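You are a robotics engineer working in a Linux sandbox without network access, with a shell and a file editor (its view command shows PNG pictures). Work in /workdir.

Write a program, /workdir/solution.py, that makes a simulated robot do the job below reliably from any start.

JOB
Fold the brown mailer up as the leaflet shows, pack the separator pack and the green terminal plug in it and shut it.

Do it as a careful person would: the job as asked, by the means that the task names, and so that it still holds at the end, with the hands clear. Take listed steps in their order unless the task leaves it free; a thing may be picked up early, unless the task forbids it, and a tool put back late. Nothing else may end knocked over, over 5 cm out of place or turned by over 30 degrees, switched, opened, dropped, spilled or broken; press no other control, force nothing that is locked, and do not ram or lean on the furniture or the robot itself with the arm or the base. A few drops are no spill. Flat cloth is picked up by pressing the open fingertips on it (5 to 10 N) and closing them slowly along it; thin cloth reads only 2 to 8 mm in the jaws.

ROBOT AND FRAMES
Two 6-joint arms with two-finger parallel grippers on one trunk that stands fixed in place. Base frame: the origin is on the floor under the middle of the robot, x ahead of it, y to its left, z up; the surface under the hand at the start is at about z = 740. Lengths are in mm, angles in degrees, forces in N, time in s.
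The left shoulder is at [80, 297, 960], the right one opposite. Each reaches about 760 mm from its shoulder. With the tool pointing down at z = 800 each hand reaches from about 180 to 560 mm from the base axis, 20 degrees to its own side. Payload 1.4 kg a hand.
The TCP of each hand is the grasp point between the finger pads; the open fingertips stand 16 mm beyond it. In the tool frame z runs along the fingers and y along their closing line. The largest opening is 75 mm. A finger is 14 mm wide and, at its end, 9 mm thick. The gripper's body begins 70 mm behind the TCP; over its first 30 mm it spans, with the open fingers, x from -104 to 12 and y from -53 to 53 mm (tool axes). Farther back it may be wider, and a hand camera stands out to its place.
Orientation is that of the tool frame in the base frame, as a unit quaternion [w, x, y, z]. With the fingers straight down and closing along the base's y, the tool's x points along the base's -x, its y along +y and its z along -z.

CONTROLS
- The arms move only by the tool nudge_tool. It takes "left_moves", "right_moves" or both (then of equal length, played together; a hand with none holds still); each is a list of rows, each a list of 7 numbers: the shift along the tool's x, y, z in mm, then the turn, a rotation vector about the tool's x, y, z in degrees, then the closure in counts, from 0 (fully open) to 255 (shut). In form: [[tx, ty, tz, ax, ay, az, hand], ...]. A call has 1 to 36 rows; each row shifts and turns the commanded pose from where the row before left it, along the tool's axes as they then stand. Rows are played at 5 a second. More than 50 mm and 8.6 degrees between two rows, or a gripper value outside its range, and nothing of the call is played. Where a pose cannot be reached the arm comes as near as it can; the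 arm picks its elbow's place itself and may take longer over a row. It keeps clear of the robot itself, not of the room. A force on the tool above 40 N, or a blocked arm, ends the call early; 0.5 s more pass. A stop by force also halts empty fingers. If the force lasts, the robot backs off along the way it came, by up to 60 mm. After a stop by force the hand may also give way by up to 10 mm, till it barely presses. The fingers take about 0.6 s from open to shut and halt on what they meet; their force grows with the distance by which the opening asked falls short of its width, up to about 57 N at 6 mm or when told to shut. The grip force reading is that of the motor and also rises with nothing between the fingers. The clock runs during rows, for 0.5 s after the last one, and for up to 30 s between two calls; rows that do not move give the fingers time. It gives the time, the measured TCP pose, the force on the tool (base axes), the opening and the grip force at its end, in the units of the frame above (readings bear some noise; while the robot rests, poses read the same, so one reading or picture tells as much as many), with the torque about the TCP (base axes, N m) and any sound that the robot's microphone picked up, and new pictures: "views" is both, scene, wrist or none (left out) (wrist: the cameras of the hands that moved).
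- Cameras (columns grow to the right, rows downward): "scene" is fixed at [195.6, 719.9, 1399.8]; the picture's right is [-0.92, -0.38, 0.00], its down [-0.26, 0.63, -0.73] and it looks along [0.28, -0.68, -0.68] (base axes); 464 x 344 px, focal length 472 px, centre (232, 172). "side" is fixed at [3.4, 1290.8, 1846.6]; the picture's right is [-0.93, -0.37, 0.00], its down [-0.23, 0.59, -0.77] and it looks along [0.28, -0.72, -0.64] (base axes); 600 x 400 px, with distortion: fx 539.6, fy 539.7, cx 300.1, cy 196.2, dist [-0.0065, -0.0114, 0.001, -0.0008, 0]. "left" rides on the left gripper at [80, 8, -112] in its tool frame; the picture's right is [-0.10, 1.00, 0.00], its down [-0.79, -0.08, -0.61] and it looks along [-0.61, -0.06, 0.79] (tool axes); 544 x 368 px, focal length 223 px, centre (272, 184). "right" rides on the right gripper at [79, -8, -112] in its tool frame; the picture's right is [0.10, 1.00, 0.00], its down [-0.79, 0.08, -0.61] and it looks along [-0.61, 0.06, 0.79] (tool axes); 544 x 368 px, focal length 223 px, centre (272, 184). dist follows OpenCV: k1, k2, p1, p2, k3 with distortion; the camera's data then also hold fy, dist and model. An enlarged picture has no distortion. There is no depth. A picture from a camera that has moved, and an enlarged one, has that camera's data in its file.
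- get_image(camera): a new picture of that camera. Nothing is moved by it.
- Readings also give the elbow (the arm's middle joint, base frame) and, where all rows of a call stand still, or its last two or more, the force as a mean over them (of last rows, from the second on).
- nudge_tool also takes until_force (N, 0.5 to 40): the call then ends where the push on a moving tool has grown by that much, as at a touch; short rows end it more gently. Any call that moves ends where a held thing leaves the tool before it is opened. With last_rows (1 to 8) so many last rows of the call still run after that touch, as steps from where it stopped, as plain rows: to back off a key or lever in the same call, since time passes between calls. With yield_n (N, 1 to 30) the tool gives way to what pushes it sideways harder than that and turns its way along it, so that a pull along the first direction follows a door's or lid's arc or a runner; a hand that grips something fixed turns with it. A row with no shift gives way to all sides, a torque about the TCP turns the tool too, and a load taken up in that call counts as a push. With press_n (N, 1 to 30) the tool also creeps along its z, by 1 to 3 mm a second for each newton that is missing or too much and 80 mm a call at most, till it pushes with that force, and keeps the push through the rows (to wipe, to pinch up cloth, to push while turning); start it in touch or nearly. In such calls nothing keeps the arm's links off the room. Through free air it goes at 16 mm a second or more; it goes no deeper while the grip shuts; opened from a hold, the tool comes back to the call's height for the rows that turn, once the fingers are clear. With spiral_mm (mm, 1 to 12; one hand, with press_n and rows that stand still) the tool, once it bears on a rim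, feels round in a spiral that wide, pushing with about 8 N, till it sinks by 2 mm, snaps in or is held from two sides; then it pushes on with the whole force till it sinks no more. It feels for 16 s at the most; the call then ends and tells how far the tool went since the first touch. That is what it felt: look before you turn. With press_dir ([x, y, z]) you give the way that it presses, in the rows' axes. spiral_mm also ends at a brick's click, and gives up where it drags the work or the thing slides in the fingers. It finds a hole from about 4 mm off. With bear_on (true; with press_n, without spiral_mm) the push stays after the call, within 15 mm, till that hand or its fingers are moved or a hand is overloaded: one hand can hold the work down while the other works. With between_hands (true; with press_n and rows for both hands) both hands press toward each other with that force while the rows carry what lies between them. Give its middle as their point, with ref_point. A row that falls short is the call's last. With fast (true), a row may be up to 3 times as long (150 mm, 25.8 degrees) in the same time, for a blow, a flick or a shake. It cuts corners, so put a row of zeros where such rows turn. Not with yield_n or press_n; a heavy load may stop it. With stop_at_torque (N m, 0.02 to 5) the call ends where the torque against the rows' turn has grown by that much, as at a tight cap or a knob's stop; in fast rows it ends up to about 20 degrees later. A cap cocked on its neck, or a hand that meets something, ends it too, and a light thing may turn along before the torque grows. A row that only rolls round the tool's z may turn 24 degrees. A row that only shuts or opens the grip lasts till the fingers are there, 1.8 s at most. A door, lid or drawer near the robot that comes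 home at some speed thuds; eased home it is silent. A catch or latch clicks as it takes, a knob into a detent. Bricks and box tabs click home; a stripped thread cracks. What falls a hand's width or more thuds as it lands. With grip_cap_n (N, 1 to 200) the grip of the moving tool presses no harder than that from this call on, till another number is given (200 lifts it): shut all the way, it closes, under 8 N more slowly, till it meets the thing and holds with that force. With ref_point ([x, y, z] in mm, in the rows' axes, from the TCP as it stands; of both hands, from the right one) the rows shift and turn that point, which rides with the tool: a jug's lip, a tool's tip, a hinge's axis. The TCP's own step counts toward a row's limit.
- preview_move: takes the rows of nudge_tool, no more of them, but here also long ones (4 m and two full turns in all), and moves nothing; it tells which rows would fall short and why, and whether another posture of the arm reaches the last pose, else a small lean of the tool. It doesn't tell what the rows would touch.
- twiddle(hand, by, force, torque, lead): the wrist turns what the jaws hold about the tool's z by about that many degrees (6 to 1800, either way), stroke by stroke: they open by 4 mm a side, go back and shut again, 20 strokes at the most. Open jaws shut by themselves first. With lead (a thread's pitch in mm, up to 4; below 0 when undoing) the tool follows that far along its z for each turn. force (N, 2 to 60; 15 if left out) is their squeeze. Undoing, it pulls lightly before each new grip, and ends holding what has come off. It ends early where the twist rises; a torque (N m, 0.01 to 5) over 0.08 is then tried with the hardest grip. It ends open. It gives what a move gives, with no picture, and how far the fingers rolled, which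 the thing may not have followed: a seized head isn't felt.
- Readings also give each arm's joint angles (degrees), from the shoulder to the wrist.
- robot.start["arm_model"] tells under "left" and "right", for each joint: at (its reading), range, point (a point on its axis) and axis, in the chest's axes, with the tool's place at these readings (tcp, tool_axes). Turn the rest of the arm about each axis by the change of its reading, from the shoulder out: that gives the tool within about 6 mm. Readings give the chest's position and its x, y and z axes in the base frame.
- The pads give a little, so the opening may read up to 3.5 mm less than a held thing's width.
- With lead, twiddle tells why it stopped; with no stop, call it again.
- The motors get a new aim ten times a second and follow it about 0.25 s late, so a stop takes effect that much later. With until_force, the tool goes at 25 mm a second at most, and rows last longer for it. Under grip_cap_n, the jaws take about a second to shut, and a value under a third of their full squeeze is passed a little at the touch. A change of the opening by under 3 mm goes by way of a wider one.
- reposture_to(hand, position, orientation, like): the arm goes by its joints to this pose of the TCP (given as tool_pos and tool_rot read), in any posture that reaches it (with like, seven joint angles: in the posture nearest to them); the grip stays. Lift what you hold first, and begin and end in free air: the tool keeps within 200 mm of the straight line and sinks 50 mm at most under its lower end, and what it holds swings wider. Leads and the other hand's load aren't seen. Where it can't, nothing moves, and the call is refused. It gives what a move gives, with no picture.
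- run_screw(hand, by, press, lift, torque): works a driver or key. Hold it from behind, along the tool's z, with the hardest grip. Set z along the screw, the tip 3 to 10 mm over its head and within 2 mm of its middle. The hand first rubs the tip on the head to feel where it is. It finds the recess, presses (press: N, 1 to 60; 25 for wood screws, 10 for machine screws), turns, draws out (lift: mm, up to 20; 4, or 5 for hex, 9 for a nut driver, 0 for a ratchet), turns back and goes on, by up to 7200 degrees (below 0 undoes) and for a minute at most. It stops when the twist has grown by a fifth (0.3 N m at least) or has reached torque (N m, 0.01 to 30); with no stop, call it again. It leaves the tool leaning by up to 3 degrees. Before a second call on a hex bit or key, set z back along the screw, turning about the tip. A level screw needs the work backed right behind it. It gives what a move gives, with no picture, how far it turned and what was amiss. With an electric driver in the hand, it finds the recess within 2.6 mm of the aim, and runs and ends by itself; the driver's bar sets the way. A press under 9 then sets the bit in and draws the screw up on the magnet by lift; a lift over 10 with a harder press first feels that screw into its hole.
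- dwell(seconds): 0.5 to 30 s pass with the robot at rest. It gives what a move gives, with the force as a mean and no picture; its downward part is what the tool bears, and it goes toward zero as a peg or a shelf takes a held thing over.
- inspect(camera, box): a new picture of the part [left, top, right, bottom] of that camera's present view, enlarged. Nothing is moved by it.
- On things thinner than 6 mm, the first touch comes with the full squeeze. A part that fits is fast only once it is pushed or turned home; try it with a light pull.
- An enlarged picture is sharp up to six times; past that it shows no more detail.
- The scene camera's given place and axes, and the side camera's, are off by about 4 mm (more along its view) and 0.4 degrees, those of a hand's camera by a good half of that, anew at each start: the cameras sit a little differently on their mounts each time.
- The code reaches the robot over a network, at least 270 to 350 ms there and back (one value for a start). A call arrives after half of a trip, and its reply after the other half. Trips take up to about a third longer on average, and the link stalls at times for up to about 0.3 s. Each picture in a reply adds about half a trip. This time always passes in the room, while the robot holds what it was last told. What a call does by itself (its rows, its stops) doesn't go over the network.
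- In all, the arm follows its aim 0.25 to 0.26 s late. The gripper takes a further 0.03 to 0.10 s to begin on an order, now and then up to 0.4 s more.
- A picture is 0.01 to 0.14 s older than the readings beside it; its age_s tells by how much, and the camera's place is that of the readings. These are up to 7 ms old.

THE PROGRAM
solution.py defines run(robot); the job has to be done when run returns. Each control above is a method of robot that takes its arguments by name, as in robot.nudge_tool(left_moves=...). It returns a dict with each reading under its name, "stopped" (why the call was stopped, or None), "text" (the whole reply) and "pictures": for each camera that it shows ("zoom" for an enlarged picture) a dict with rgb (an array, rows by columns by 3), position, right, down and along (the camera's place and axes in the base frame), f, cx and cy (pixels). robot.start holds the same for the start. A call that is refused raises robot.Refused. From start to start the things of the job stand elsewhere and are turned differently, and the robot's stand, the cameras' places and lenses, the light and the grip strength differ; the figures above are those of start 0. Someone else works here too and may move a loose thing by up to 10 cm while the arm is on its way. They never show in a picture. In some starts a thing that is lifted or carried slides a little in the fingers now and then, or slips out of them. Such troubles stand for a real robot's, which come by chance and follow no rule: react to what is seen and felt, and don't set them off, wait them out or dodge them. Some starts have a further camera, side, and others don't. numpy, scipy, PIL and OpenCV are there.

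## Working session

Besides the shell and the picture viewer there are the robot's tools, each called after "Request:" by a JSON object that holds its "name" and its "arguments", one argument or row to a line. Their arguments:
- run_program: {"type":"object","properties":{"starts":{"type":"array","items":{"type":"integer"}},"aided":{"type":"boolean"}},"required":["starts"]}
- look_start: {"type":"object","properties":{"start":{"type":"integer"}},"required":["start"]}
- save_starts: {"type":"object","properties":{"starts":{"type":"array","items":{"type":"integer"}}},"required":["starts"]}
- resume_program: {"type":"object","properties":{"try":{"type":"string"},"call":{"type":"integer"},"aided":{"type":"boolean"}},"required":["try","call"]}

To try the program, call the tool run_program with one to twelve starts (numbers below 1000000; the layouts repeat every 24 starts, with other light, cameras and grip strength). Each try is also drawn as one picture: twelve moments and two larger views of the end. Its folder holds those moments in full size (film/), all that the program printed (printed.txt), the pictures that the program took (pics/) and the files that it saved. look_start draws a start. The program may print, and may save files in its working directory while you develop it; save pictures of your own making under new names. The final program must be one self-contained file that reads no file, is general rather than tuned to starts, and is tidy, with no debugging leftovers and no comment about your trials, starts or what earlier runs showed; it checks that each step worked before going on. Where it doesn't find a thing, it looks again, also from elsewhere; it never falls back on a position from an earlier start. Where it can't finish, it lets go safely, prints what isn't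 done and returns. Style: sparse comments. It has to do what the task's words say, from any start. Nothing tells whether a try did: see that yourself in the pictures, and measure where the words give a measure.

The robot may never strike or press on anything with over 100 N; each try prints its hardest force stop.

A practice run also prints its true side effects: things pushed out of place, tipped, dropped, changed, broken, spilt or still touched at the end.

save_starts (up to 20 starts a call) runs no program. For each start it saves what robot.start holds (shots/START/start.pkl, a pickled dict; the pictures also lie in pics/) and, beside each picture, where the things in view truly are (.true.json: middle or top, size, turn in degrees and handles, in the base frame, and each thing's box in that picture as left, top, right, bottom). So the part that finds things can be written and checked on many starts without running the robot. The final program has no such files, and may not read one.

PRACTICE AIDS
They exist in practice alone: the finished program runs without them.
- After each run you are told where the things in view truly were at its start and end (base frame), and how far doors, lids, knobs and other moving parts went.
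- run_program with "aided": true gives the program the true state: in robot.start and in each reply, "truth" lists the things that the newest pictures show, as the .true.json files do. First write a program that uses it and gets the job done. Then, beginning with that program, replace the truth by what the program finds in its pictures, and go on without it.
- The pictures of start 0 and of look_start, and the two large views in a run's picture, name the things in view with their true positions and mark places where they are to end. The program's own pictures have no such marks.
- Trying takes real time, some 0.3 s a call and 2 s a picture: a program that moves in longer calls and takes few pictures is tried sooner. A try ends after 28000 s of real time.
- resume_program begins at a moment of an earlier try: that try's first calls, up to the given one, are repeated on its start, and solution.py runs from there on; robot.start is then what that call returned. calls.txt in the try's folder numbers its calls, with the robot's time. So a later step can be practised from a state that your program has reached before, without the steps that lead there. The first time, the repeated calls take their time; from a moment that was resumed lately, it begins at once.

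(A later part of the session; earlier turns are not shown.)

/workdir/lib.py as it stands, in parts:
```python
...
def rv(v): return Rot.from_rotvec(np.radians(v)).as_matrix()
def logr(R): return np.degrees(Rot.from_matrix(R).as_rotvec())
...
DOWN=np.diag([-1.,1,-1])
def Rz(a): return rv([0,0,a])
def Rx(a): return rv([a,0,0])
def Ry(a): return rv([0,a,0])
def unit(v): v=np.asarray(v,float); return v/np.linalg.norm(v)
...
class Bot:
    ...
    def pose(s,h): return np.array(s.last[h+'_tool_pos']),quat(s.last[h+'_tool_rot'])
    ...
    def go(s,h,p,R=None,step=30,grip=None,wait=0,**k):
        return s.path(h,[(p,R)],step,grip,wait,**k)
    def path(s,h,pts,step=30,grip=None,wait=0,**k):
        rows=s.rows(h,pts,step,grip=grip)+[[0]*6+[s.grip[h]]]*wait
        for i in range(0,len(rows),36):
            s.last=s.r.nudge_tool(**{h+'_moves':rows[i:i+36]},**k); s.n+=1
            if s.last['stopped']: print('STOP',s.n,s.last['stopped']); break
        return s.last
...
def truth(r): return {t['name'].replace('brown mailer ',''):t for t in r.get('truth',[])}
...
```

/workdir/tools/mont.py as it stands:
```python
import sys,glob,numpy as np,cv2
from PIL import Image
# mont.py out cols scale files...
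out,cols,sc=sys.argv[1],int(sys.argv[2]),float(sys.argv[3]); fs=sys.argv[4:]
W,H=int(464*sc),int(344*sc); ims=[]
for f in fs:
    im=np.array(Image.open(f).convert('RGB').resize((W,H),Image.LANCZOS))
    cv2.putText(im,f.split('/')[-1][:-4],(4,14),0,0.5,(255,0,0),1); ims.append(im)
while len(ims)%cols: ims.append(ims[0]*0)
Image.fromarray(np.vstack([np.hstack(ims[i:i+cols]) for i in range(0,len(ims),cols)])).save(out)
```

Request:
{"name": "run_program", "arguments": {
  "starts": [0]
}}

```text
start 0: the program ran to its end; ended at 45 s after 43 calls; force stops 0; side effects: none; picture: runs/004_start0/film.png
truly, at the start (base frame, mm): brown mailer middle [403.0, 155.0, 741.0], turned -104.0 degrees; separator pack middle [547.0, 253.0, 751.0], turned -73.0 degrees; brown mailer inside top [407.0, 154.0, 742.0], turned -104.0 degrees; green terminal plug middle [335.0, -138.0, 749.0], turned 96.0 degrees; brown mailer right inner wall middle [360.0, -19.0, 741.0], turned to 0.0 degrees (shut 90.0, open 0.0); brown mailer right front ear middle [298.0, 71.0, 741.0], turned to -0.0 degrees (shut 90.0, open 0.0); brown mailer right wall top middle [367.0, 11.0, 741.0], turned to 0.0 degrees (shut 90.0, open 0.0); brown mailer right outer wall middle [375.0, 43.0, 741.0], turned to -0.0 degrees (shut 90.0, open 0.0); brown mailer left front ear middle [350.0, 279.0, 741.0], turned to -0.0 degrees (shut 90.0, open 0.0); brown mailer front wall middle [323.0, 175.0, 741.0], turned to 0.0 degrees (shut 90.0, open 0.0); brown mailer right back ear middle [457.0, 32.0, 741.0], turned to 0.0 degrees (shut 90.0, open 0.0); brown mailer left outer wall middle [432.0, 268.0, 741.0], turned to 0.0 degrees (shut 90.0, open 0.0); brown mailer left wall top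 middle [440.0, 299.0, 741.0], turned to 0.0 degrees (shut 90.0, open 0.0); brown mailer left inner wall middle [447.0, 330.0, 741.0], turned to 0.0 degrees (shut 90.0, open 0.0); brown mailer left back ear middle [509.0, 239.0, 741.0], turned to -0.0 degrees (shut 90.0, open 0.0); brown mailer back wall middle [485.0, 135.0, 741.0], turned to -0.0 degrees (shut 90.0, open 0.0)
truly, at the end (base frame, mm): brown mailer middle [403.0, 155.0, 741.0], turned -104.0 degrees; separator pack middle [547.0, 253.0, 751.0], turned -73.0 degrees; brown mailer inside top [407.0, 154.0, 742.0], turned -104.0 degrees; green terminal plug middle [335.0, -138.0, 749.0], turned 96.0 degrees; brown mailer front wall middle [323.0, 175.0, 741.0], turned to 0.0 degrees (shut 90.0, open 0.0); brown mailer back wall middle [485.0, 135.0, 741.0], turned to -0.0 degrees (shut 90.0, open 0.0); brown mailer left outer wall middle [432.0, 268.0, 741.0], turned to 0.0 degrees (shut 90.0, open 0.0); brown mailer right outer wall middle [375.0, 43.0, 741.0], turned to -0.0 degrees (shut 90.0, open 0.0); brown mailer left front ear middle [350.0, 279.0, 741.0], turned to -0.0 degrees (shut 90.0, open 0.0); brown mailer right front ear middle [298.0, 71.0, 741.0], turned to -0.0 degrees (shut 90.0, open 0.0); brown mailer left back ear middle [509.0, 239.0, 741.0], turned to -0.0 degrees (shut 90.0, open 0.0); brown mailer right back ear middle [457.0, 32.0, 741.0], turned to 0.0 degrees (shut 90.0, open 0.0); brown mailer left wall top middle [440.0, 299.0, 741.0], turned to 0.0 degrees (shut 90.0, open 0.0); brown mailer right wall top middle [367.0, 11.0, 741.0], turned to 0.0 degrees (shut 90.0, open 0.0); brown mailer lid middle [564.0, 115.0, 741.0], turned to 0.0 degrees (shut 90.0, open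 0.0); brown mailer left inner wall middle [447.0, 330.0, 741.0], turned to 0.0 degrees (shut 90.0, open 0.0)
truly, parts that move: brown mailer right inner wall turns from 90 (shut) to 0 (open) degrees: 0 at the start, 0 to 0 on the way, 0 at the end; brown mailer right front ear turns from 90 (shut) to 0 (open) degrees: -0 at the start, -0 to -0 on the way, -0 at the end; brown mailer right wall top turns from 90 (shut) to 0 (open) degrees: 0 at the start, 0 to 0 on the way, 0 at the end; brown mailer right outer wall turns from 90 (shut) to 0 (open) degrees: -0 at the start, -0 to -0 on the way, -0 at the end; brown mailer left front ear turns from 90 (shut) to 0 (open) degrees: -0 at the start, -0 to -0 on the way, -0 at the end; brown mailer front wall turns from 90 (shut) to 0 (open) degrees: 0 at the start, 0 to 0 on the way, 0 at the end; brown mailer right back ear turns from 90 (shut) to 0 (open) degrees: 0 at the start, 0 to 0 on the way, 0 at the end; brown mailer left outer wall turns from 90 (shut) to 0 (open) degrees: 0 at the start, 0 to 0 on the way, 0 at the end
.5 -3.5] dR [-0.3  0.2 -0.1] F [ 2.8 -0.7 -0.9] w 75.0 q [22. 34. 95. 51. 90. 22.]
15 [0, 0, 6] l t 16.8 p [380.7 150.4 830.9] p-c [ 0.7  0.4 -5.1] dR [-0.2  0.3 -0.1] F [ 1.2 -0.4 -1.6] w 75.0 q [22. 34. 95. 51. 90. 22.]
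16 [0, 0, 8] l t 17.8 p [379.9 150.9 831.2] p-c [-0.1  0.9 -6.8] dR [-0.2  0.6 -0.1] F [ 1.9  0.5 -2.1] w 75.0 q [22. 34. 95. 51. 90. 22.]
17 [0, 0, 10] l t 18.9 p [378.1 151.5 831.9] p-c [-1.9  1.5 -8.1] dR [ 0.   1.  -0.1] F [ 1.1 -0.1 -2.4] w 75.0 q [22. 34. 95. 52. 90. 22.]
18 [0, 0, 8] l t 19.9 p [378.2 151.6 831.9] p-c [-1.8  1.6 -6.1] dR [ 0.   1.  -0.1] F [ 2.1 -0.8 -2.1] w 75.0 q [22. 34. 95. 52. 90. 22.]
19 [0, 0, 6] l t 20.9 p [378.4 151.5 831.8] p-c [-1.6  1.5 -4.2] dR [ 0.   1.  -0.1] F [ 1.6 -1.7 -0.5] w 75.0 q [22. 34. 95. 52. 90. 22.]
20 [0, 0, 4] l t 22.0 p [379.2 151.1 831.4] p-c [-0.8  1.1 -2.6] dR [-0.1  0.8 -0.1] F [ 2.1 -0.2 -1.3] w 75.0 q [22. 34. 95. 52. 90. 22.]
21 [0, 0, 2] l t 23.0 p [380.4 150.6 831. ] p-c [ 0.4  0.6 -1. ] dR [-0.2  0.6 -0.1] F [ 2.9 -0.8  0.2] w 75.0 q [22. 34. 95. 51. 90. 22.]
22 [0, 0, 0] l t 24.0 p [380.9 150.4 830.9] p-c [0.9 0.4 0.9] dR [-0.3  0.5 -0.1] F [ 1.6 -0.4  1.1] w 75.0 q [22. 34. 95. 51. 90. 22.]
13.931329727172852
-72.07020651476712 42.02464543777852
every row is in reach
23  l t 27.0 p [381.8 149.4 831.8] p-c [ 1.8 -0.6  1.8] dR [-4.  -1.3 -1. ] F [-6.8  5.1 -0.8] w 75.0 q [ 30.  56.  63.  86. 112.  52.]
17.528459787368774
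every row is in reach
26  l t 30.3 p [383.8 148.3 831. ] p-c [ 3.8 -1.7  1. ] dR [-4.  -1.8 -0.8] F [-6.9  5.8  0.7] w 0.1 q [ 30.  57.  62.  86. 112.  52.]
20.66917109489441
left hand would fall short: row 1 (row 1: joint 6 at its end (1 is at the shoulder); short by 1.0 mm and 24.0 degrees; no clear posture reaches the last pose from here)
29  l t 34.4 p [375.8 152.7 822.1] p-c [-4.2  2.7 -7.9] dR [ -7.   15.1 -21. ] F [ 5.7 -3.8 -1.5] w 0.1 q [ 30.  47.  79.  82. 113. 117.]
24.223411560058594
every row is in reach
32  l t 37.8 p [376.5 153.  822.1] p-c [-3.5  3.  -7.9] dR [ -7.   14.7 -20.6] F [ 5.7 -3.  -1.5] w 75.0 q [ 30.  47.  79.  82. 113. 117.]
27.35746121406555
left hand would fall short: row 1 (row 1: the arm would meet the other arm; short by 1.0 mm and 47.0 degrees; no clear posture reaches the last pose from here; it does with the tool turned by [-15.0, 1.0, 4.0] degrees about the base axes)
35  l t 43.5 p [387.4 152.3 831.8] p-c [7.4 2.3 1.8] dR [  0.1 -15.9  18. ] F [-6.2  5.3  0.6] w 75.0 q [ 35.  61.  59.  86. 111.  -9.]
31.933725118637085
```

```bash
cd /workdir; head -40 runs/004_start0/printed.txt; ls runs/004_start0/pics/*.png; python3 tools/mont.py view/a.png 4 1 runs/004_start0/pics/*zoom.png runs/004_start0/pics/*left.png
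```

```text
1  l t 2.3 p [373.2 153.8 830. ] p-c [-6.8  3.8  0. ] dR [ 0.   1.  -0.5] F [-4.2  3.  -1.2] w 75.0 q [22. 33. 97. 51. 90. 22.]
time_s: 2.3
left_tool_pos: [373.2, 153.8, 830.0]
left_tool_rot: [-0.009, 0.004, 1.0, 0.0]
left_force: [-4.2, 3.0, -1.2]
left_wrist_torque: [0.05, 0.09, -0.04]
left_grip_width: 75.0
left_grip_force: 0.1
left_joint angles: [22.1, 33.1, 0.0, 97.0, 50.9, 89.6, 21.7]
left_elbow: [213.3, 236.9, 1181.6]
right_tool_pos: [269.2, -32.4, 949.2]
right_tool_rot: [0.002, -0.007, 1.0, -0.001]
right_force: [0.5, -0.4, 0.5]
right_wrist_torque: [0.04, -0.02, 0.0]
right_grip_width: 75.0
right_grip_force: 0.1
right_joint angles: [46.7, 21.5, 0.0, 85.9, 72.5, 90.2, 45.9]
right_elbow: [139.7, -211.5, 1205.6]
left joints allow a turn about the tool's z of: [140.0, -90.0]
chest position: [0.1, -0.1, 960.1]
chest axes: [[1.0, 0.0, 0.0], [0.0, 1.0, 0.0], [0.0, 0.0, 1.0]] 1.3067305088043213
2 same l t 3.4 p [376.  152.2 830.5] p-c [-4.   2.2  0.5] dR [-0.2  0.6 -0.1] F [-5.2  2.  -0.9] w 75.0 q [22. 33. 97. 50. 90. 22.]
3 same l t 4.4 p [376.1 152.1 830.5] p-c [-3.9  2.1  0.5] dR [-0.2  0.6 -0.1] F [-3.1  2.5  0.7] w 75.0 q [22. 33. 97. 50. 90. 22.]
4 same l t 5.4 p [376.2 152.1 830.6] p-c [-3.8  2.1  0.6] dR [-0.2  0.6 -0.1] F [-4.4  2.2  0.1] w 75.0 q [22. 33. 97. 50. 90. 22.]
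5 [2, 0, 0] l t 6.5 p [380.7 150.7 833.2] p-c [-1.3  0.7  3.2] dR [-0.5 -0.2 -0.1] F [-6.   1.6  0.7] w 75.0 q [22. 33. 96. 51. 90. 22.]
6 [4, 0, 0] l t 7.5 p [383.3 150.4 832.6] p-c [-0.7  0.4  2.6] dR [-0.6 -0.3  0. ] F [-5.2  2.2  0.5] w 75.0 q [22. 34. 95. 51. 90. 22.]
7 [6, 0, 0] l t 8.6 p [385.1 150.1 831.8] p-c [-0.9  0.1  1.8] dR [-0.6 -0.3  0. ] F [-5.8  2.  -0.2] w 75.0 q [22. 34. 95. 51. 90. 22.]
8 [8, 0, 0] l t 9.6 p [386.  149.5 832.4] p-c [-2.  -0.5  2.4] dR [-0.6 -0.5  0. ] F [-6.5  2.4 -0.6] w 75.0 q [22. 34. 94. 51. 90. 22.]
9 [6, 0, 0] l t 10.6 p [386.2 149.3 832.6] p-c [ 0.2 -0.7  2.6] dR [-0.6 -0.5  0. ] F [-2.   0.3 -0.2] w 75.0 q [22. 34. 94. 51. 90. 22.]
10 [4, 0, 0] l t 11.7 p [386.4 148.7 832.8] p-c [ 2.4 -1.3  2.8] dR [-0.6 -0.5  0. ] F [ 0.4 -0.3  1.1] w 75.0 q [22. 34. 94. 51. 90. 22.]
11 [2, 0, 0] l t 12.7 p [386.3 148.5 832.8] p-c [ 4.3 -1.5  2.8] dR [-0.6 -0.6 -0.1] F [ 2.6 -0.6  0.4] w 75.0 q [22. 34. 94. 51. 90. 22.]
12 [0, 0, 0] l t 13.7 p [382.1 150.2 830.3] p-c [2.1 0.2 0.3] dR [-0.5  0.1 -0.1] F [ 3.2 -1.2 -0.3] w 75.0 q [22. 34. 95. 51. 90. 22.]
13 [0, 0, 2] l t 14.7 p [381.9 150.4 830.4] p-c [ 1.9  0.4 -1.6] dR [-0.5  0.2 -0.1] F [ 1.8 -0.1  0.8] w 75.0 q [22. 34. 95. 51. 90. 22.]
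14 [0, 0, 4] l t 15.8 p [381.6 150.5 830.5] p-c [ 1.6  0.5 -3.5] dR [-0.3  0.2 -0.1] F [ 2.8 -0.7 -0.9] w 75.0 q [22. 34. 95. 51. 90. 22.]
15 [0, 0, 6] l t 16.8 p [380.7 150.4 830.9] p-c [ 0.7  0.4 -5.1] dR [-0.2  0.3 -0.1] F [ 1.2 -0.4 -1.6] w 75.0 q [22. 34. 95. 51. 90. 22.]
16 [0, 0, 8] l t 17.8 p [379.9 150.9 831.2] p-c [-0.1  0.9 -6.8] dR [-0.2  0.6 -0.1] F [ 1.9  0.5 -2.1] w 75.0 q [22. 34. 95. 51. 90. 22.]
17 [0, 0, 10] l t 18.9 p [378.1 151.5 831.9] p-c [-1.9  1.5 -8.1] dR [ 0.   1.  -0.1] F [ 1.1 -0.1 -2.4] w 75.0 q [22. 34. 95. 52. 90. 22.]
18 [0, 0, 8] l t 19.9 p [378.2 151.6 831.9] p-c [-1.8  1.6 -6.1] dR [ 0.   1.  -0.1] F [ 2.1 -0.8 -2.1] w 75.0 q [22. 34. 95. 52. 90. 22.]
19 [0, 0, 6] l t 20.9 p [378.4 151.5 831.8] p-c [-1.6  1.5 -4.2] dR [ 0.   1.  -0.1] F [ 1.6 -1.7 -0.5] w 75.0 q [22. 34. 95. 52. 90. 22.]
20 [0, 0, 4] l t 22.0 p [379.2 151.1 831.4] p-c [-0.8  1.1 -2.6] dR [-0.1  0.8 -0.1] F [ 2.1 -0.2 -1.3] w 75.0 q [22. 34. 95. 52. 90. 22.]
runs/004_start0/pics/000_left.png
runs/004_start0/pics/000_right.png
runs/004_start0/pics/000_scene.png
runs/004_start0/pics/000_side.png
runs/004_start0/pics/029_zoom.png
runs/004_start0/pics/030_zoom.png
runs/004_start0/pics/034_zoom.png
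runs/004_start0/pics/035_zoom.png
runs/004_start0/pics/038_zoom.png
runs/004_start0/pics/039_zoom.png
runs/004_start0/pics/043_zoom.png
runs/004_start0/pics/044_zoom.png
runs/004_start0/pics/048_zoom.png
runs/004_start0/pics/049_zoom.png
runs/004_start0/pics/050_left.png
```

View /workdir/view/a.png

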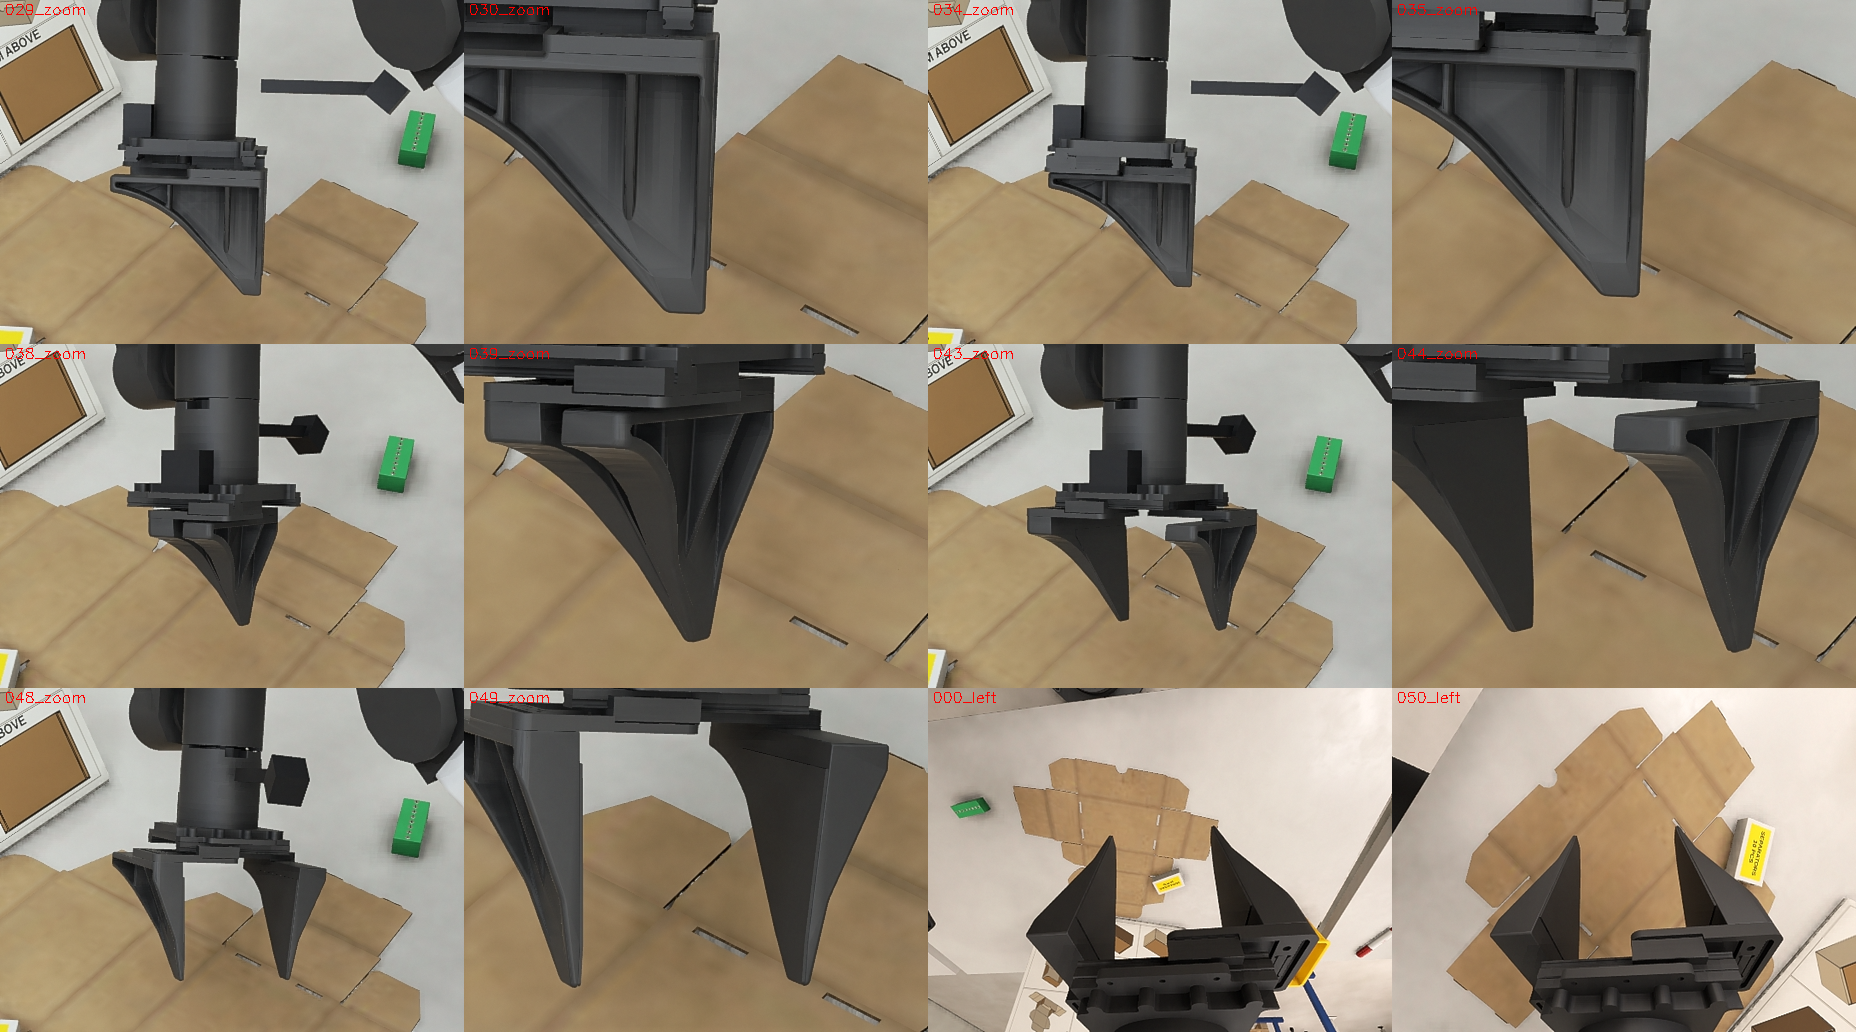

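```bash
cd /workdir; cat > tools/armchk.py <<'E'
import sys,pickle; sys.path.insert(0,'/workdir')
from lib import *
np.set_printoptions(precision=2)
def fk(m,q):
    R=np.eye(3); t=np.zeros(3)
    for i in range(7):
        a=np.array(m['axis'][i]); 
        if not a.any(): continue
        Q=rv(unit(a)*(q[i]-m['at'][i])); p=np.array(m['point'][i])
        t=t+R@(p-Q@p); R=R@Q
    return R@m['tcp']+t, R@np.array(m['tool_axes']).T,R,t
for s in (0,1,5,9):
  d=pickle.load(open(f'shots/{s}/start.pkl','rb'))
  for h in ('left','right'):
    m=d['arm_model'][h]
    q0=[0,0,0,90,90,90,0]
    R=np.eye(3); t=np.zeros(3); out=[]
    for i in range(7):
        a=np.array(m['axis'][i]); 
        if not a.any(): continue
        p=np.array(m['point'][i]); out.append((R@p+t,R@a))
        Q=rv(unit(a)*(q0[i]-m['at'][i])); t=t+R@(p-Q@p); R=R@Q
    print(s,h,*[f'{p}{a.round()}' for p,a in out],fk(m,q0)[0],logr(fk(m,q0)[1]@DOWN.T))
m=pickle.load(open(f'shots/0/start.pkl','rb'))['arm_model']['left']
print(fk(m,[22.1, 33.1, 0.0, 97.0, 50.9, 89.6, 21.7])[0]+[0.1,-.1,960.1])
E
python3 tools/armchk.py
```

```text
0 left [ 60.  300.  -40.9][ 0.  0. -1.] [ 80.03 299.95   0.  ][0. 1. 0.] [ 79.99 299.99 264.04][0. 1. 0.] [324.99 299.98 323.96][0. 1. 0.] [364.52 300.   250.01][ 1. -0. -0.] [325.04 299.99 214.66][ 0. -0.  1.] [281.04 300.03  83.69] [ 0.  0. -0.]
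0 right [  60.  -300.   -40.9][0. 0. 1.] [  80.02 -299.95    0.  ][-0.  1.  0.] [  80.   -299.97  263.98][-0.  1. -0.] [ 324.97 -299.99  323.98][-0.  1. -0.] [ 364.52 -300.02  250.04][-1. -0. -0.] [ 325.01 -300.04  214.68][ 0.  0. -1.] [ 280.95 -299.95   83.7 ] [ 0.   -0.01  0.01]
1 left [ 60.  300.  -40.9][ 0.  0. -1.] [ 79.96 299.98   0.  ][0. 1. 0.] [ 79.97 300.03 264.03][ 0.  1. -0.] [324.99 299.92 324.07][ 0.  1. -0.] [364.49 299.96 250.05][ 1. -0.  0.] [325.02 299.98 214.77][ 0. -0.  1.] [280.94 300.05  83.76] [ 0.  0. -0.]
1 right [  60.  -300.   -40.9][0. 0. 1.] [  80.   -299.97    0.  ][-0.  1.  0.] [  79.99 -299.96  264.02][-0.  1. -0.] [ 325.03 -299.98  324.  ][-0.  1. -0.] [ 364.48 -300.    249.96][-1. -0.  0.] [ 324.96 -299.99  214.69][-0. -0. -1.] [ 281.02 -299.98   83.7 ] [ 0. -0.  0.]
5 left [ 60.  300.  -40.9][ 0.  0. -1.] [ 80.01 299.95  -0.  ][0. 1. 0.] [ 79.97 299.98 264.  ][0. 1. 0.] [325.04 299.94 324.03][0. 1. 0.] [364.46 299.92 250.04][ 1. -0.  0.] [324.93 299.98 214.73][ 0. -0.  1.] [280.97 300.01  83.68] [ 0.    0.   -0.01]
5 right [  60.  -300.   -40.9][0. 0. 1.] [  80.05 -299.95   -0.  ][-0.  1.  0.] [  79.97 -299.96  264.02][-0.  1. -0.] [ 324.99 -299.94  324.02][-0.  1. -0.] [ 364.49 -299.94  250.04][-1. -0. -0.] [ 324.97 -300.02  214.72][ 0. -0. -1.] [ 280.98 -299.97   83.67] [-0. -0.  0.]
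9 left [ 60.  300.  -40.9][ 0.  0. -1.] [ 79.99 300.     0.  ][-0.  1.  0.] [ 80.   299.98 264.03][-0.  1.  0.] [324.96 299.95 324.04][-0.  1. -0.] [364.53 300.01 250.06][1. 0. 0.] [325.02 300.05 214.74][-0. -0.  1.] [280.99 300.01  83.68] [-0. -0.  0.]
9 right [  60.  -300.   -40.9][0. 0. 1.] [  79.97 -300.01    0.  ][0. 1. 0.] [  80.02 -299.95  263.99][ 0.  1. -0.] [ 324.94 -299.98  324.02][0. 1. 0.] [ 364.5  -300.03  249.99][-1.  0. -0.] [ 325.   -299.97  214.71][ 0.  0. -1.] [ 281.03 -300.     83.73] [ 0. -0. -0.]
[373.35 153.91 829.93]
```

```bash
cd /workdir; cat >> lib.py <<'E'

SIGN={'left':np.array([-1,1,1,1,1,1.]),'right':np.array([1,1,1,1,-1,-1.])}
QZ=np.array([0,0,90,90,90,0.])
LO=np.array([-148,-88,2,-88,2,-118.]); HI=np.array([173,118,175,88,178,118.])
AX=np.array([[0,0,1],[0,1,0],[0,1,0],[0,1,0],[1,0,0],[0,0,1.]])
PT=np.array([[0,0,0],[20,0,960],[20,0,1224],[265,0,1284],[265,0,1210],[265,0,1210.]])
TCP0=np.array([221,0,1043.7])
FOOT={'left':np.array([60,300,0.]),'right':np.array([60,-300,0.])}
def fk(h,q,full=False):
    a=(np.asarray(q)-QZ)*SIGN[h]; R=np.eye(3); t=FOOT[h].copy(); ps=[];ax=[]
    for i in range(6):
        ps.append(R@PT[i]+t); ax.append(R@AX[i]*SIGN[h][i])
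        Q=rv(AX[i]*a[i]); t=t+R@(PT[i]-Q@PT[i]); R=R@Q
    if full: return R@TCP0+t,R@DOWN,np.array(ps),np.array(ax)
    return R@TCP0+t,R@DOWN
def ik(h,p,R):
    G=R@DOWN; W=np.asarray(p)-FOOT[h]+G@(PT[4]-TCP0)
    a1=np.degrees(np.arctan2(W[1],W[0])); M=Rz(-a1)@G
    b,a5,a6=Rot.from_matrix(M).as_euler('YXZ',degrees=True)
    r=np.hypot(W[0],W[1])+74*np.sin(np.radians(b))-20; z=W[2]+74*np.cos(np.radians(b))-960
    L1,L2=264,np.hypot(245,60); c=(r*r+z*z-L1*L1-L2*L2)/(2*L1*L2)
    e=np.arccos(np.clip(c,-1,1))
    a2=np.degrees(np.arctan2(r,z)-np.arctan2(L2*np.sin(e),L1+L2*np.cos(e)))
    a3=np.degrees(e-np.arctan2(245,60))
    q=np.array([a1,a2,a3,b-a2-a3,a5,a6])*SIGN[h]+QZ
    return q,min((q-LO).min(),(HI-q).min(),np.degrees(e)-12 if c<1 else -12-100*(c-1))
def joints(r,h): return np.array(r[h+'_joint angles'])[[0,1,3,4,5,6]]
E
cat > solution.py <<'E'
import sys,time,pickle; sys.path.insert(0,'/workdir')
from lib import *
def run(robot):
    b=Bot(robot); log=[]
    rng=np.random.default_rng(1)
    park={'left':[250,420,950],'right':[250,-420,950]}
    b.go('left',park['left'],DOWN); b.go('right',park['right'],DOWN)
    T=truth(robot.start); c=np.array(T['brown mailer']['centre'])
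    robot.get_image(camera='scene')
    for h,sg in (('left',1),('right',-1)):
        for i in range(12):
            while True:
                P=c+[rng.uniform(-90,90),rng.uniform(-60,150)*sg,rng.uniform(60,170)]
                R=Rx(-sg*rng.uniform(-10,35))@Ry(rng.uniform(-25,10))@Rz(-sg*rng.uniform(-40,140))@DOWN
                if ik(h,P,R)[1]>8: break
            b.go(h,P,R,wait=3); r=b.last
            print(h,ik(h,P,R)[0],joints(r,h)-ik(h,P,R)[0],b.pose(h)[0]-P,np.array(r[h+'_force']))
            log.append((h,'move',P,R,{k:v for k,v in r.items() if k!='pictures'}))
            pic=robot.get_image(camera=h)
            log.append((h,'pic',P,R,pic))
            for j in range(3):
                dq=rng.choice([-1,1],6)*np.array([2,2,2,6,6,6]); q=ik(h,P,R)[0]
                q=q+(dq if j<2 else 0)*np.array([1,1,1,1,1,1])
                if (q>HI-1).any(): continue
                p2,R2=fk(h,q)
                if p2[2]<785: continue
                q0=joints(b.last,h)
                b.go(h,p2,R2,wait=2); r=b.last
                print('    ',q-q0,joints(r,h)-q)
                log.append((h,'small',p2,R2,{k:v for k,v in r.items() if k!='pictures'}))
        b.go(h,park[h],DOWN)
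    pickle.dump(log,open('log.pkl','wb'))
E
```

```text
(no output)
```

Request:
{"name": "run_program", "arguments": {
  "starts": [22],
  "aided": true
}}

```text
start 22: the program ran to its end; ended at 216 s after 124 calls; force stops 0; side effects: none; picture: runs/005_start22/film.png
truly, at the start (base frame, mm): brown mailer middle [365.0, -53.0, 741.0], turned -98.0 degrees; separator pack middle [488.0, 231.0, 749.0], turned 111.0 degrees; brown mailer inside top [369.0, -54.0, 742.0], turned -98.0 degrees; green terminal plug middle [605.0, -225.0, 749.0], turned -74.0 degrees; brown mailer left front ear middle [298.0, 64.0, 741.0], turned to -0.0 degrees (shut 90.0, open 0.0); brown mailer left wall top middle [385.0, 94.0, 741.0], turned to 0.0 degrees (shut 90.0, open 0.0); brown mailer left outer wall middle [381.0, 62.0, 741.0], turned to -0.0 degrees (shut 90.0, open 0.0); brown mailer left inner wall middle [389.0, 125.0, 741.0], turned to 0.0 degrees (shut 90.0, open 0.0); brown mailer front wall middle [283.0, -42.0, 741.0], turned to 0.0 degrees (shut 90.0, open 0.0); brown mailer left back ear middle [461.0, 42.0, 741.0], turned to 0.0 degrees (shut 90.0, open 0.0); brown mailer back wall middle [448.0, -64.0, 741.0], turned to -0.0 degrees (shut 90.0, open 0.0); brown mailer left lid wing middle [544.0, 23.0, 741.0], turned to 0.0 degrees (shut 90.0, open 0.0); brown mailer right front ear middle [269.0, -148.0, 741.0], turned to -0.0 degrees (shut 90.0, open 0.0); brown mailer right outer wall middle [349.0, -168.0, 741.0], turned to -0.0 degrees (shut 90.0, open 0.0); brown mailer lid middle [529.0, -76.0, 741.0], turned to -0.0 degrees (shut 90.0, open 0.0); brown mailer right inner wall middle [340.0, -231.0, 741.0], turned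 to 0.0 degrees (shut 90.0, open 0.0)
truly, at the end (base frame, mm): brown mailer middle [365.0, -53.0, 741.0], turned -98.0 degrees; separator pack middle [488.0, 231.0, 749.0], turned 111.0 degrees; brown mailer inside top [369.0, -54.0, 742.0], turned -98.0 degrees; green terminal plug middle [605.0, -225.0, 749.0], turned -74.0 degrees; brown mailer right inner wall middle [340.0, -231.0, 741.0], turned to 0.0 degrees (shut 90.0, open 0.0); brown mailer right wall top middle [345.0, -200.0, 741.0], turned to 0.0 degrees (shut 90.0, open 0.0); brown mailer right outer wall middle [349.0, -168.0, 741.0], turned to -0.0 degrees (shut 90.0, open 0.0); brown mailer right front ear middle [269.0, -148.0, 741.0], turned to -0.0 degrees (shut 90.0, open 0.0); brown mailer right back ear middle [431.0, -170.0, 741.0], turned to 0.0 degrees (shut 90.0, open 0.0); brown mailer left inner wall middle [389.0, 125.0, 741.0], turned to 0.0 degrees (shut 90.0, open 0.0); brown mailer left wall top middle [385.0, 94.0, 741.0], turned to 0.0 degrees (shut 90.0, open 0.0); brown mailer right lid wing middle [517.0, -175.0, 741.0], turned to 0.0 degrees (shut 90.0, open 0.0); brown mailer left front ear middle [298.0, 64.0, 741.0], turned to -0.0 degrees (shut 90.0, open 0.0); brown mailer front wall middle [283.0, -42.0, 741.0], turned to 0.0 degrees (shut 90.0, open 0.0); brown mailer left outer wall middle [381.0, 62.0, 741.0], turned to -0.0 degrees (shut 90.0, open 0.0); brown mailer back wall middle [448.0, -64.0, 741.0], turned to -0.0 degrees (shut 90.0, open 0.0)
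truly, parts that move: brown mailer left front ear turns from 90 (shut) to 0 (open) degrees: -0 at the start, -0 to -0 on the way, -0 at the end; brown mailer left wall top turns from 90 (shut) to 0 (open) degrees: 0 at the start, 0 to 0 on the way, 0 at the end; brown mailer left outer wall turns from 90 (shut) to 0 (open) degrees: -0 at the start, -0 to -0 on the way, -0 at the end; brown mailer left inner wall turns from 90 (shut) to 0 (open) degrees: 0 at the start, 0 to 0 on the way, 0 at the end; brown mailer front wall turns from 90 (shut) to 0 (open) degrees: 0 at the start, 0 to 0 on the way, 0 at the end; brown mailer left back ear turns from 90 (shut) to 0 (open) degrees: 0 at the start, 0 to 0 on the way, 0 at the end; brown mailer back wall turns from 90 (shut) to 0 (open) degrees: -0 at the start, -0 to -0 on the way, -0 at the end; brown mailer left lid wing turns from 90 (shut) to 0 (open) degrees: 0 at the start, 0 to 0 on the way, 0 at the end
0.6 -1.3  5.1  4.8  5.9] [-0.3 -0.4  0.8 -0.5 -0.8 -0.7]
right [ 35.4  19.9 108.   37.5  76.7  71.6] [-0.3 -0.7 -1.  -0.  -0.7 -0.7] [ 5.3  3.3 10.3] [0.1 0.4 1.8]
     [-1.7 -1.3  3.   6.  -5.3 -5.3] [ 0.2  1.1 -0.8 -0.3  0.9  0.4]
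     [ -0.2  -1.1  -3.2 -11.7  -0.9  -0.4] [ 0.1  1.   0.6  1.3  0.8 -0. ]
     [1.9 1.  1.4 4.7 5.2 6. ] [-0.5 -0.8  0.1 -0.4 -0.7 -0.8]
right [ 23.1  31.5 116.9  -0.8  76.4  55.9] [ 0.1 -0.7 -1.   1.2  0.5  0.4] [4.4 1.4 7.7] [0.5 0.5 2.6]
     [ 1.9 -1.3 -1.  -7.2 -6.5 -6.4] [-0.3  1.1  0.7  0.8  1.   0.3]
     [-1.7  0.9  1.3  5.2  5.   5.7] [-0.2 -0.8 -1.2 -0.3 -1.  -0.9]
right [23.6 41.1 86.  46.8 97.9 46.3] [-0.3 -1.3  0.9 -0.4 -0.6  0.6] [0.2 0.2 5.6] [-5.4 -3.7  1. ]
     [ 2.3  3.3  1.1  6.4 -5.4 -6.6] [-0.  -1.2 -0.3 -0.5  0.8  0.7]
     [ 0.   1.2  0.3  0.5 -0.8 11.3] [-0.  -1.2 -0.3 -0.5  0.7 -0.6]
     [-2.  -0.8 -1.7 -5.5  5.3 -5.4] [ 0.2  0.6  0.5  0.9 -0.5  0.5]
right [42.3 24.6 93.9 54.7 70.5 19.2] [-0.1  1.   0.5 -0.7  1.1  0.6] [ 1.7 -2.5 -9.4] [ 2.1  2.2 -1.4]
     [ 2.1  1.  -2.5 -5.3  4.9 -6.6] [-0.3 -0.8  1.3  0.3 -0.7  0.7]
     [  0.3  -3.2  -1.3  11.7 -11.3  11.3] [-0.1  1.  -0.4 -0.3  1.1 -0.2]
     [-1.9  1.   2.4 -5.7  4.9 -5.8] [ 0.4 -0.9 -0.5  0.4 -0.8  0.8]
right [ 35.7  44.8  63.5  66.6 102.7 -26.5] [ 0.1 -1.3  0.9  0.  -0.9  0.4] [-4.1  1.3  4.2] [-3.  -2.7  0.4]
     [ 1.9  3.3 -2.9 -6.   6.9 -6.4] [-0.1 -0.9  0.2  1.1 -0.8  0.5]
     [  0.1   0.9  -0.2  10.9 -11.2  11.5] [-0.1 -0.8 -0.7 -0.4  0.7 -0.7]
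     [-1.9 -1.2  2.7 -5.6  5.3 -5.3] [ 0.1  1.1 -0.7  0.4 -0.9  0.6]
right [ 34.    2.7 150.9   3.8  97.6 -41.4] [ 0.3  0.3 -0.1  0.7  0.6  0.4] [-2.3 -1.8 -1.2] [ 2.6  4.  -2.1]
     [-2.3 -2.3 -1.9 -6.7 -6.6 -6.4] [0.4 0.7 0.8 0.7 0.5 0.5]
     [-0.4 -0.7  3.2 11.3 -0.5 11.5] [-0.1 -0.4 -0.2 -0.6  0.  -0.9]
     [ 2.1  2.4 -1.8 -5.4  6.  -5.1] [-0.2 -0.6  0.7  0.3 -0.8  0.7]
right [ 38.3  21.7 102.9  23.5  81.8 -27.6] [-0.2 -1.2  1.2 -0.9  0.8 -0.4] [ 1.6 -3.9  4.2] [-4.3 -3.9 -0.7]
     [-1.8 -0.8  0.8 -5.1 -6.8 -5.6] [ 0.3  0.7 -0.7  0.7  0.8  0.3]
     [-0.3  3.3 -3.3 -0.7 -0.8 11.7] [ 0.3 -1.2  0.8  0.5  0.7 -0.3]
     [ 1.7 -0.8  1.2  5.5  5.3 -5.7] [-0.3  0.8 -0.7 -0.8 -0.7  0.5]
right [29.8 44.5 75.7 53.9 95.8  1.6] [ 0.2 -1.3  0.7 -0.4 -0.6 -0.5] [-1.3  2.8  6.1] [-5.1 -4.   0.2]
     [-2.2  3.3  1.3 -5.6 -5.4 -5.5] [ 0.2 -1.  -0.9  0.8  0.9  0.6]
     [ 3.8  1.   0.9 -0.8 -0.9 11.4] [-0.1 -0.9 -1.   0.8  0.6 -0.5]
     [-1.9 -1.1 -1.   5.2  5.4 -5.5] [ 0.1  0.9  0.1 -0.  -0.8  0.6]
```

```bash
cd /workdir; d=$(ls -d runs/*|tail -1); ls $d; head -50 $d/printed.txt; python3 tools/mont.py view/a.png 5 0.8 $(ls $d/pics/*{left,right}.png | sort | tail -n +3|head -25)
```

```text
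calls.txt
film
film.png
log.pkl
pics
printed.txt
solution.py
left [ 25.5  20.1 125.7   5.6  68.4  -1. ] [-0.2 -1.3  0.9  1.3  1.  -0.6] [-4.9  7.1  0.8] [-3.8  2.5  1.1]
     [-1.8  3.3 -2.9 -7.3  5.   6.6] [ 0.2 -1.   0.8  0.9 -0.6 -0.3]
     [-0.2 -3.   3.2 11.1  0.6  0.3] [ 0.2  1.6 -1.  -0.4 -0.5 -0.3]
     [ 1.8  0.4 -1.  -5.6 -5.5 -5.7] [-0.4 -0.4  0.9  0.8  0.8  0.4]
left [ 60.1  55.5  55.7  61.5 104.1 -36. ] [-0.2 -1.7  1.7 -1.1 -0.7  0.2] [-0.1 -0.1  5.1] [-3.1  7.6 -0.2]
     [-1.8 -0.3 -3.7 -4.9 -5.3  5.8] [ 0.5  0.2  0.8  0.6  0.6 -0.5]
     [ 3.5  3.8 -0.8 11.4 -0.6  0.5] [-0.1 -0.9 -0.4 -0.5  0.4 -0.4]
     [-1.9 -1.1  2.4 -5.5  5.6 -5.6] [ 0.2  1.  -1.6  1.2 -0.7  0.5]
left [ 52.3  36.   84.2  37.5  77.9 -69.7] [ 0.1  1.7 -0.6  0.7  0.7  0.5] [ -0.9   2.9 -12. ] [ 4.6 -5.3  0.4]
     [-2.1 -3.7  2.6  5.3  5.3 -6.5] [ 0.2  1.7 -0.6 -0.8 -0.5  0.4]
     [-0.2 -1.7 -3.4  0.8  0.5 11.6] [ 0.1  1.4  1.  -0.2 -0.5 -0.7]
     [ 1.9  0.6  1.  -5.8 -5.5 -5.3] [-0.2 -0.5 -0.4  0.7  0.9  0.5]
left [ 56.3  54.   51.5  63.  109.  -59.8] [-0.5 -1.5  1.  -0.8 -0.9 -0.9] [2.5 1.3 6.3] [-4.6  8.7 -1.4]
     [ 2.5  3.5  1.   6.8 -5.1 -5.1] [-0.2 -1.7  0.2 -1.   0.6  0.5]
     [  0.2  -2.3  -0.2 -11.   11.4  11.5] [-0.2  1.7  0.4  0.9 -0.7 -0.5]
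     [-1.8  0.3 -2.4  5.1 -5.3 -5.5] [ 0.2 -0.3  0.4 -0.6  0.7  0.2]
left [ 43.4   5.  126.6  11.   81.7   5.4] [ 0.4  1.3 -0.7  0.8  0.7 -0.4] [-0.4  0.4 -5.8] [ 2.2 -3.7 -1.2]
     [-2.4  0.7  2.7 -6.8  5.3  6.4] [ 0.3 -0.6 -0.7  0.9 -0.5 -0.5]
     [  3.7  -3.4  -3.3  11.1 -11.5   0.5] [-0.1  1.2  0.5 -0.6  0.9 -0.4]
     [-1.9  0.8  1.5 -5.4  5.1 -5.6] [ 0.3 -0.7 -0.6  0.8 -0.6  0.3]
left [ 50.5  11.  139.5  -5.6  91.7 -53. ] [-0.5 -0.5 -0.6  0.9 -0.7  0.4] [ 1.8 -0.4  3.8] [ 0.6 -0.6  1.8]
     [-1.5 -1.5 -1.4 -6.9  6.7 -6.4] [ 0.2  1.3  0.7  0.8 -0.8  0.4]
     [-0.2  2.7  3.3 -0.8  0.8 -0.4] [ 0.3 -0.7 -0.2  0.4 -0.5  0.5]
     [ 1.7 -1.3 -1.8  5.6 -5.5  5.5] [-0.6  1.2  0.8 -1.   0.3 -0.6]
left [ 42.5  21.4 112.7  28.6  75.    7.5] [ 0.4 -0.6  0.4 -0.4  0.9 -0.3] [-0.1 -0.2  1.6] [-4.9  2.6 -0.8]
     [ 1.6  2.6 -2.4  6.4 -6.9  6.3] [-0.5 -0.7  0.5 -0.7  0.8 -0.3]
     [ -3.5  -3.3   3.5   0.7  11.2 -11.7] [ 0.5  1.1 -0.6  0.2 -0.5  1. ]
     [ 1.5  0.9 -1.4 -6.2 -5.5  5. ] [-0.4 -0.8  0.1  1.4  0.8 -0.4]
left [ 56.9  19.4 106.2  25.7  96.1  31.5] [-0.3  1.   0.5  0.6 -0.8 -0.7] [ -3.8   6.4 -10.2] [-0.8 -0.7 -1.7]
     [-1.7 -3.  -2.5  5.4  6.8 -5.3] [ 0.2  1.4  0.6 -0.4 -0.8  0.5]
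     [-0.2  2.6 -0.6  0.4  0.8 11.5] [ 0.2 -0.6  0.6 -0.4 -0.6 -0.8]
     [ 1.8 -1.4  1.4 -5.6 -5.4 -5.2] [-0.2  1.3 -1.2  1.1  0.7  0.8]
left [ 61.8  42.7  79.7  47.3 100.4  -2.4] [-0.4 -1.2  0.8 -0.5 -0.8  0.4] [0.3 0.9 4.3] [-1.8  6.3  0.1]
     [-1.6  3.2  1.2  6.5 -5.2  5.6] [ 0.5 -1.1 -0.2 -0.6  0.6 -0.4]
     [ 3.5  1.1  0.2  0.6 -0.6  0.4] [ 0.2 -1.1 -0.3 -0.5  0.5 -0.1]
     [-2.2 -0.9 -1.7 -5.5  5.5 -5.9] [ 0.5  0.8  1.6  0.2 -0.7  0.6]
left [44.1 55.2 62.1 55.5 79.1 31.4] [ 0.2 -0.9 -0.   0.1  1.  -0.6] [2.2 0.2 6. ] [-4.7  5.1  0.2]
     [ 1.8  2.9  2.   5.9  5.  -5.4] [-0.2 -1.2 -0.6  0.  -0.3  0.6]
     [ -3.8   1.2  -3.4 -12.    0.3  -0.6] [ 0.2 -1.1 -0.6  1.6 -0.2  0.3]
     [ 1.8 -0.9  2.6  4.4 -5.8  5.7] [-0.3  0.8 -0.7 -0.3  0.9 -0.5]
left [ 56.9  20.2 124.    6.2  85.1 -74.4] [-0.3  1.5 -0.6  0.9  0.7  0.5] [ 1.4  4.9 -8.3] [ 3.1 -3.3 -1.7]
     [-1.7  0.5  2.6  5.1  5.3  5.5] [ 0.4 -0.4 -0.9 -0.4 -0.7 -0.7]
     [  3.6  -3.6  -3.1 -11.6   0.7   0.7] [-0.6  1.2  0.9  0.8 -0.4 -0.3]
     [-1.4  0.8  1.1  5.2 -5.6 -5.7] [ 0.6 -0.7 -0.3 -0.9  0.7  0.6]
left [ 38.2  26.2 105.1  38.5  89.   75.8] [ 0.2 -0.6 -0.1 -0.1  0.5 -1. ] [ 1.8 -0.6  3.7] [-2.9  1.8  0.8]
     [-2.2 -1.4  2.1  6.1  5.5 -5. ] [ 0.4  1.3 -0.8 -0.3 -0.4  0.3]
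     [  3.6   2.7   0.8 -11.7   0.4  -0.3] [-0.1 -0.7 -0.8  1.1 -0.4  0.2]
     [-1.9 -1.3 -1.2  4.9 -5.6  5.8] [ 0.4  1.2  0.6 -0.5  0.6 -0.7]
right [ 30.3  50.1  51.6  72.3  73.5 -42.8] [-0.4 -0.8  0.7 -0.6  0.9  0.3] [ 3.1 -4.7  2.9] [-8.3 -3.8 -1.8]
     [-1.6 -1.2  1.3  6.6 -6.9 -6.3] [ 0.   1.2 -1.5 -0.3  1.   0.5]
```

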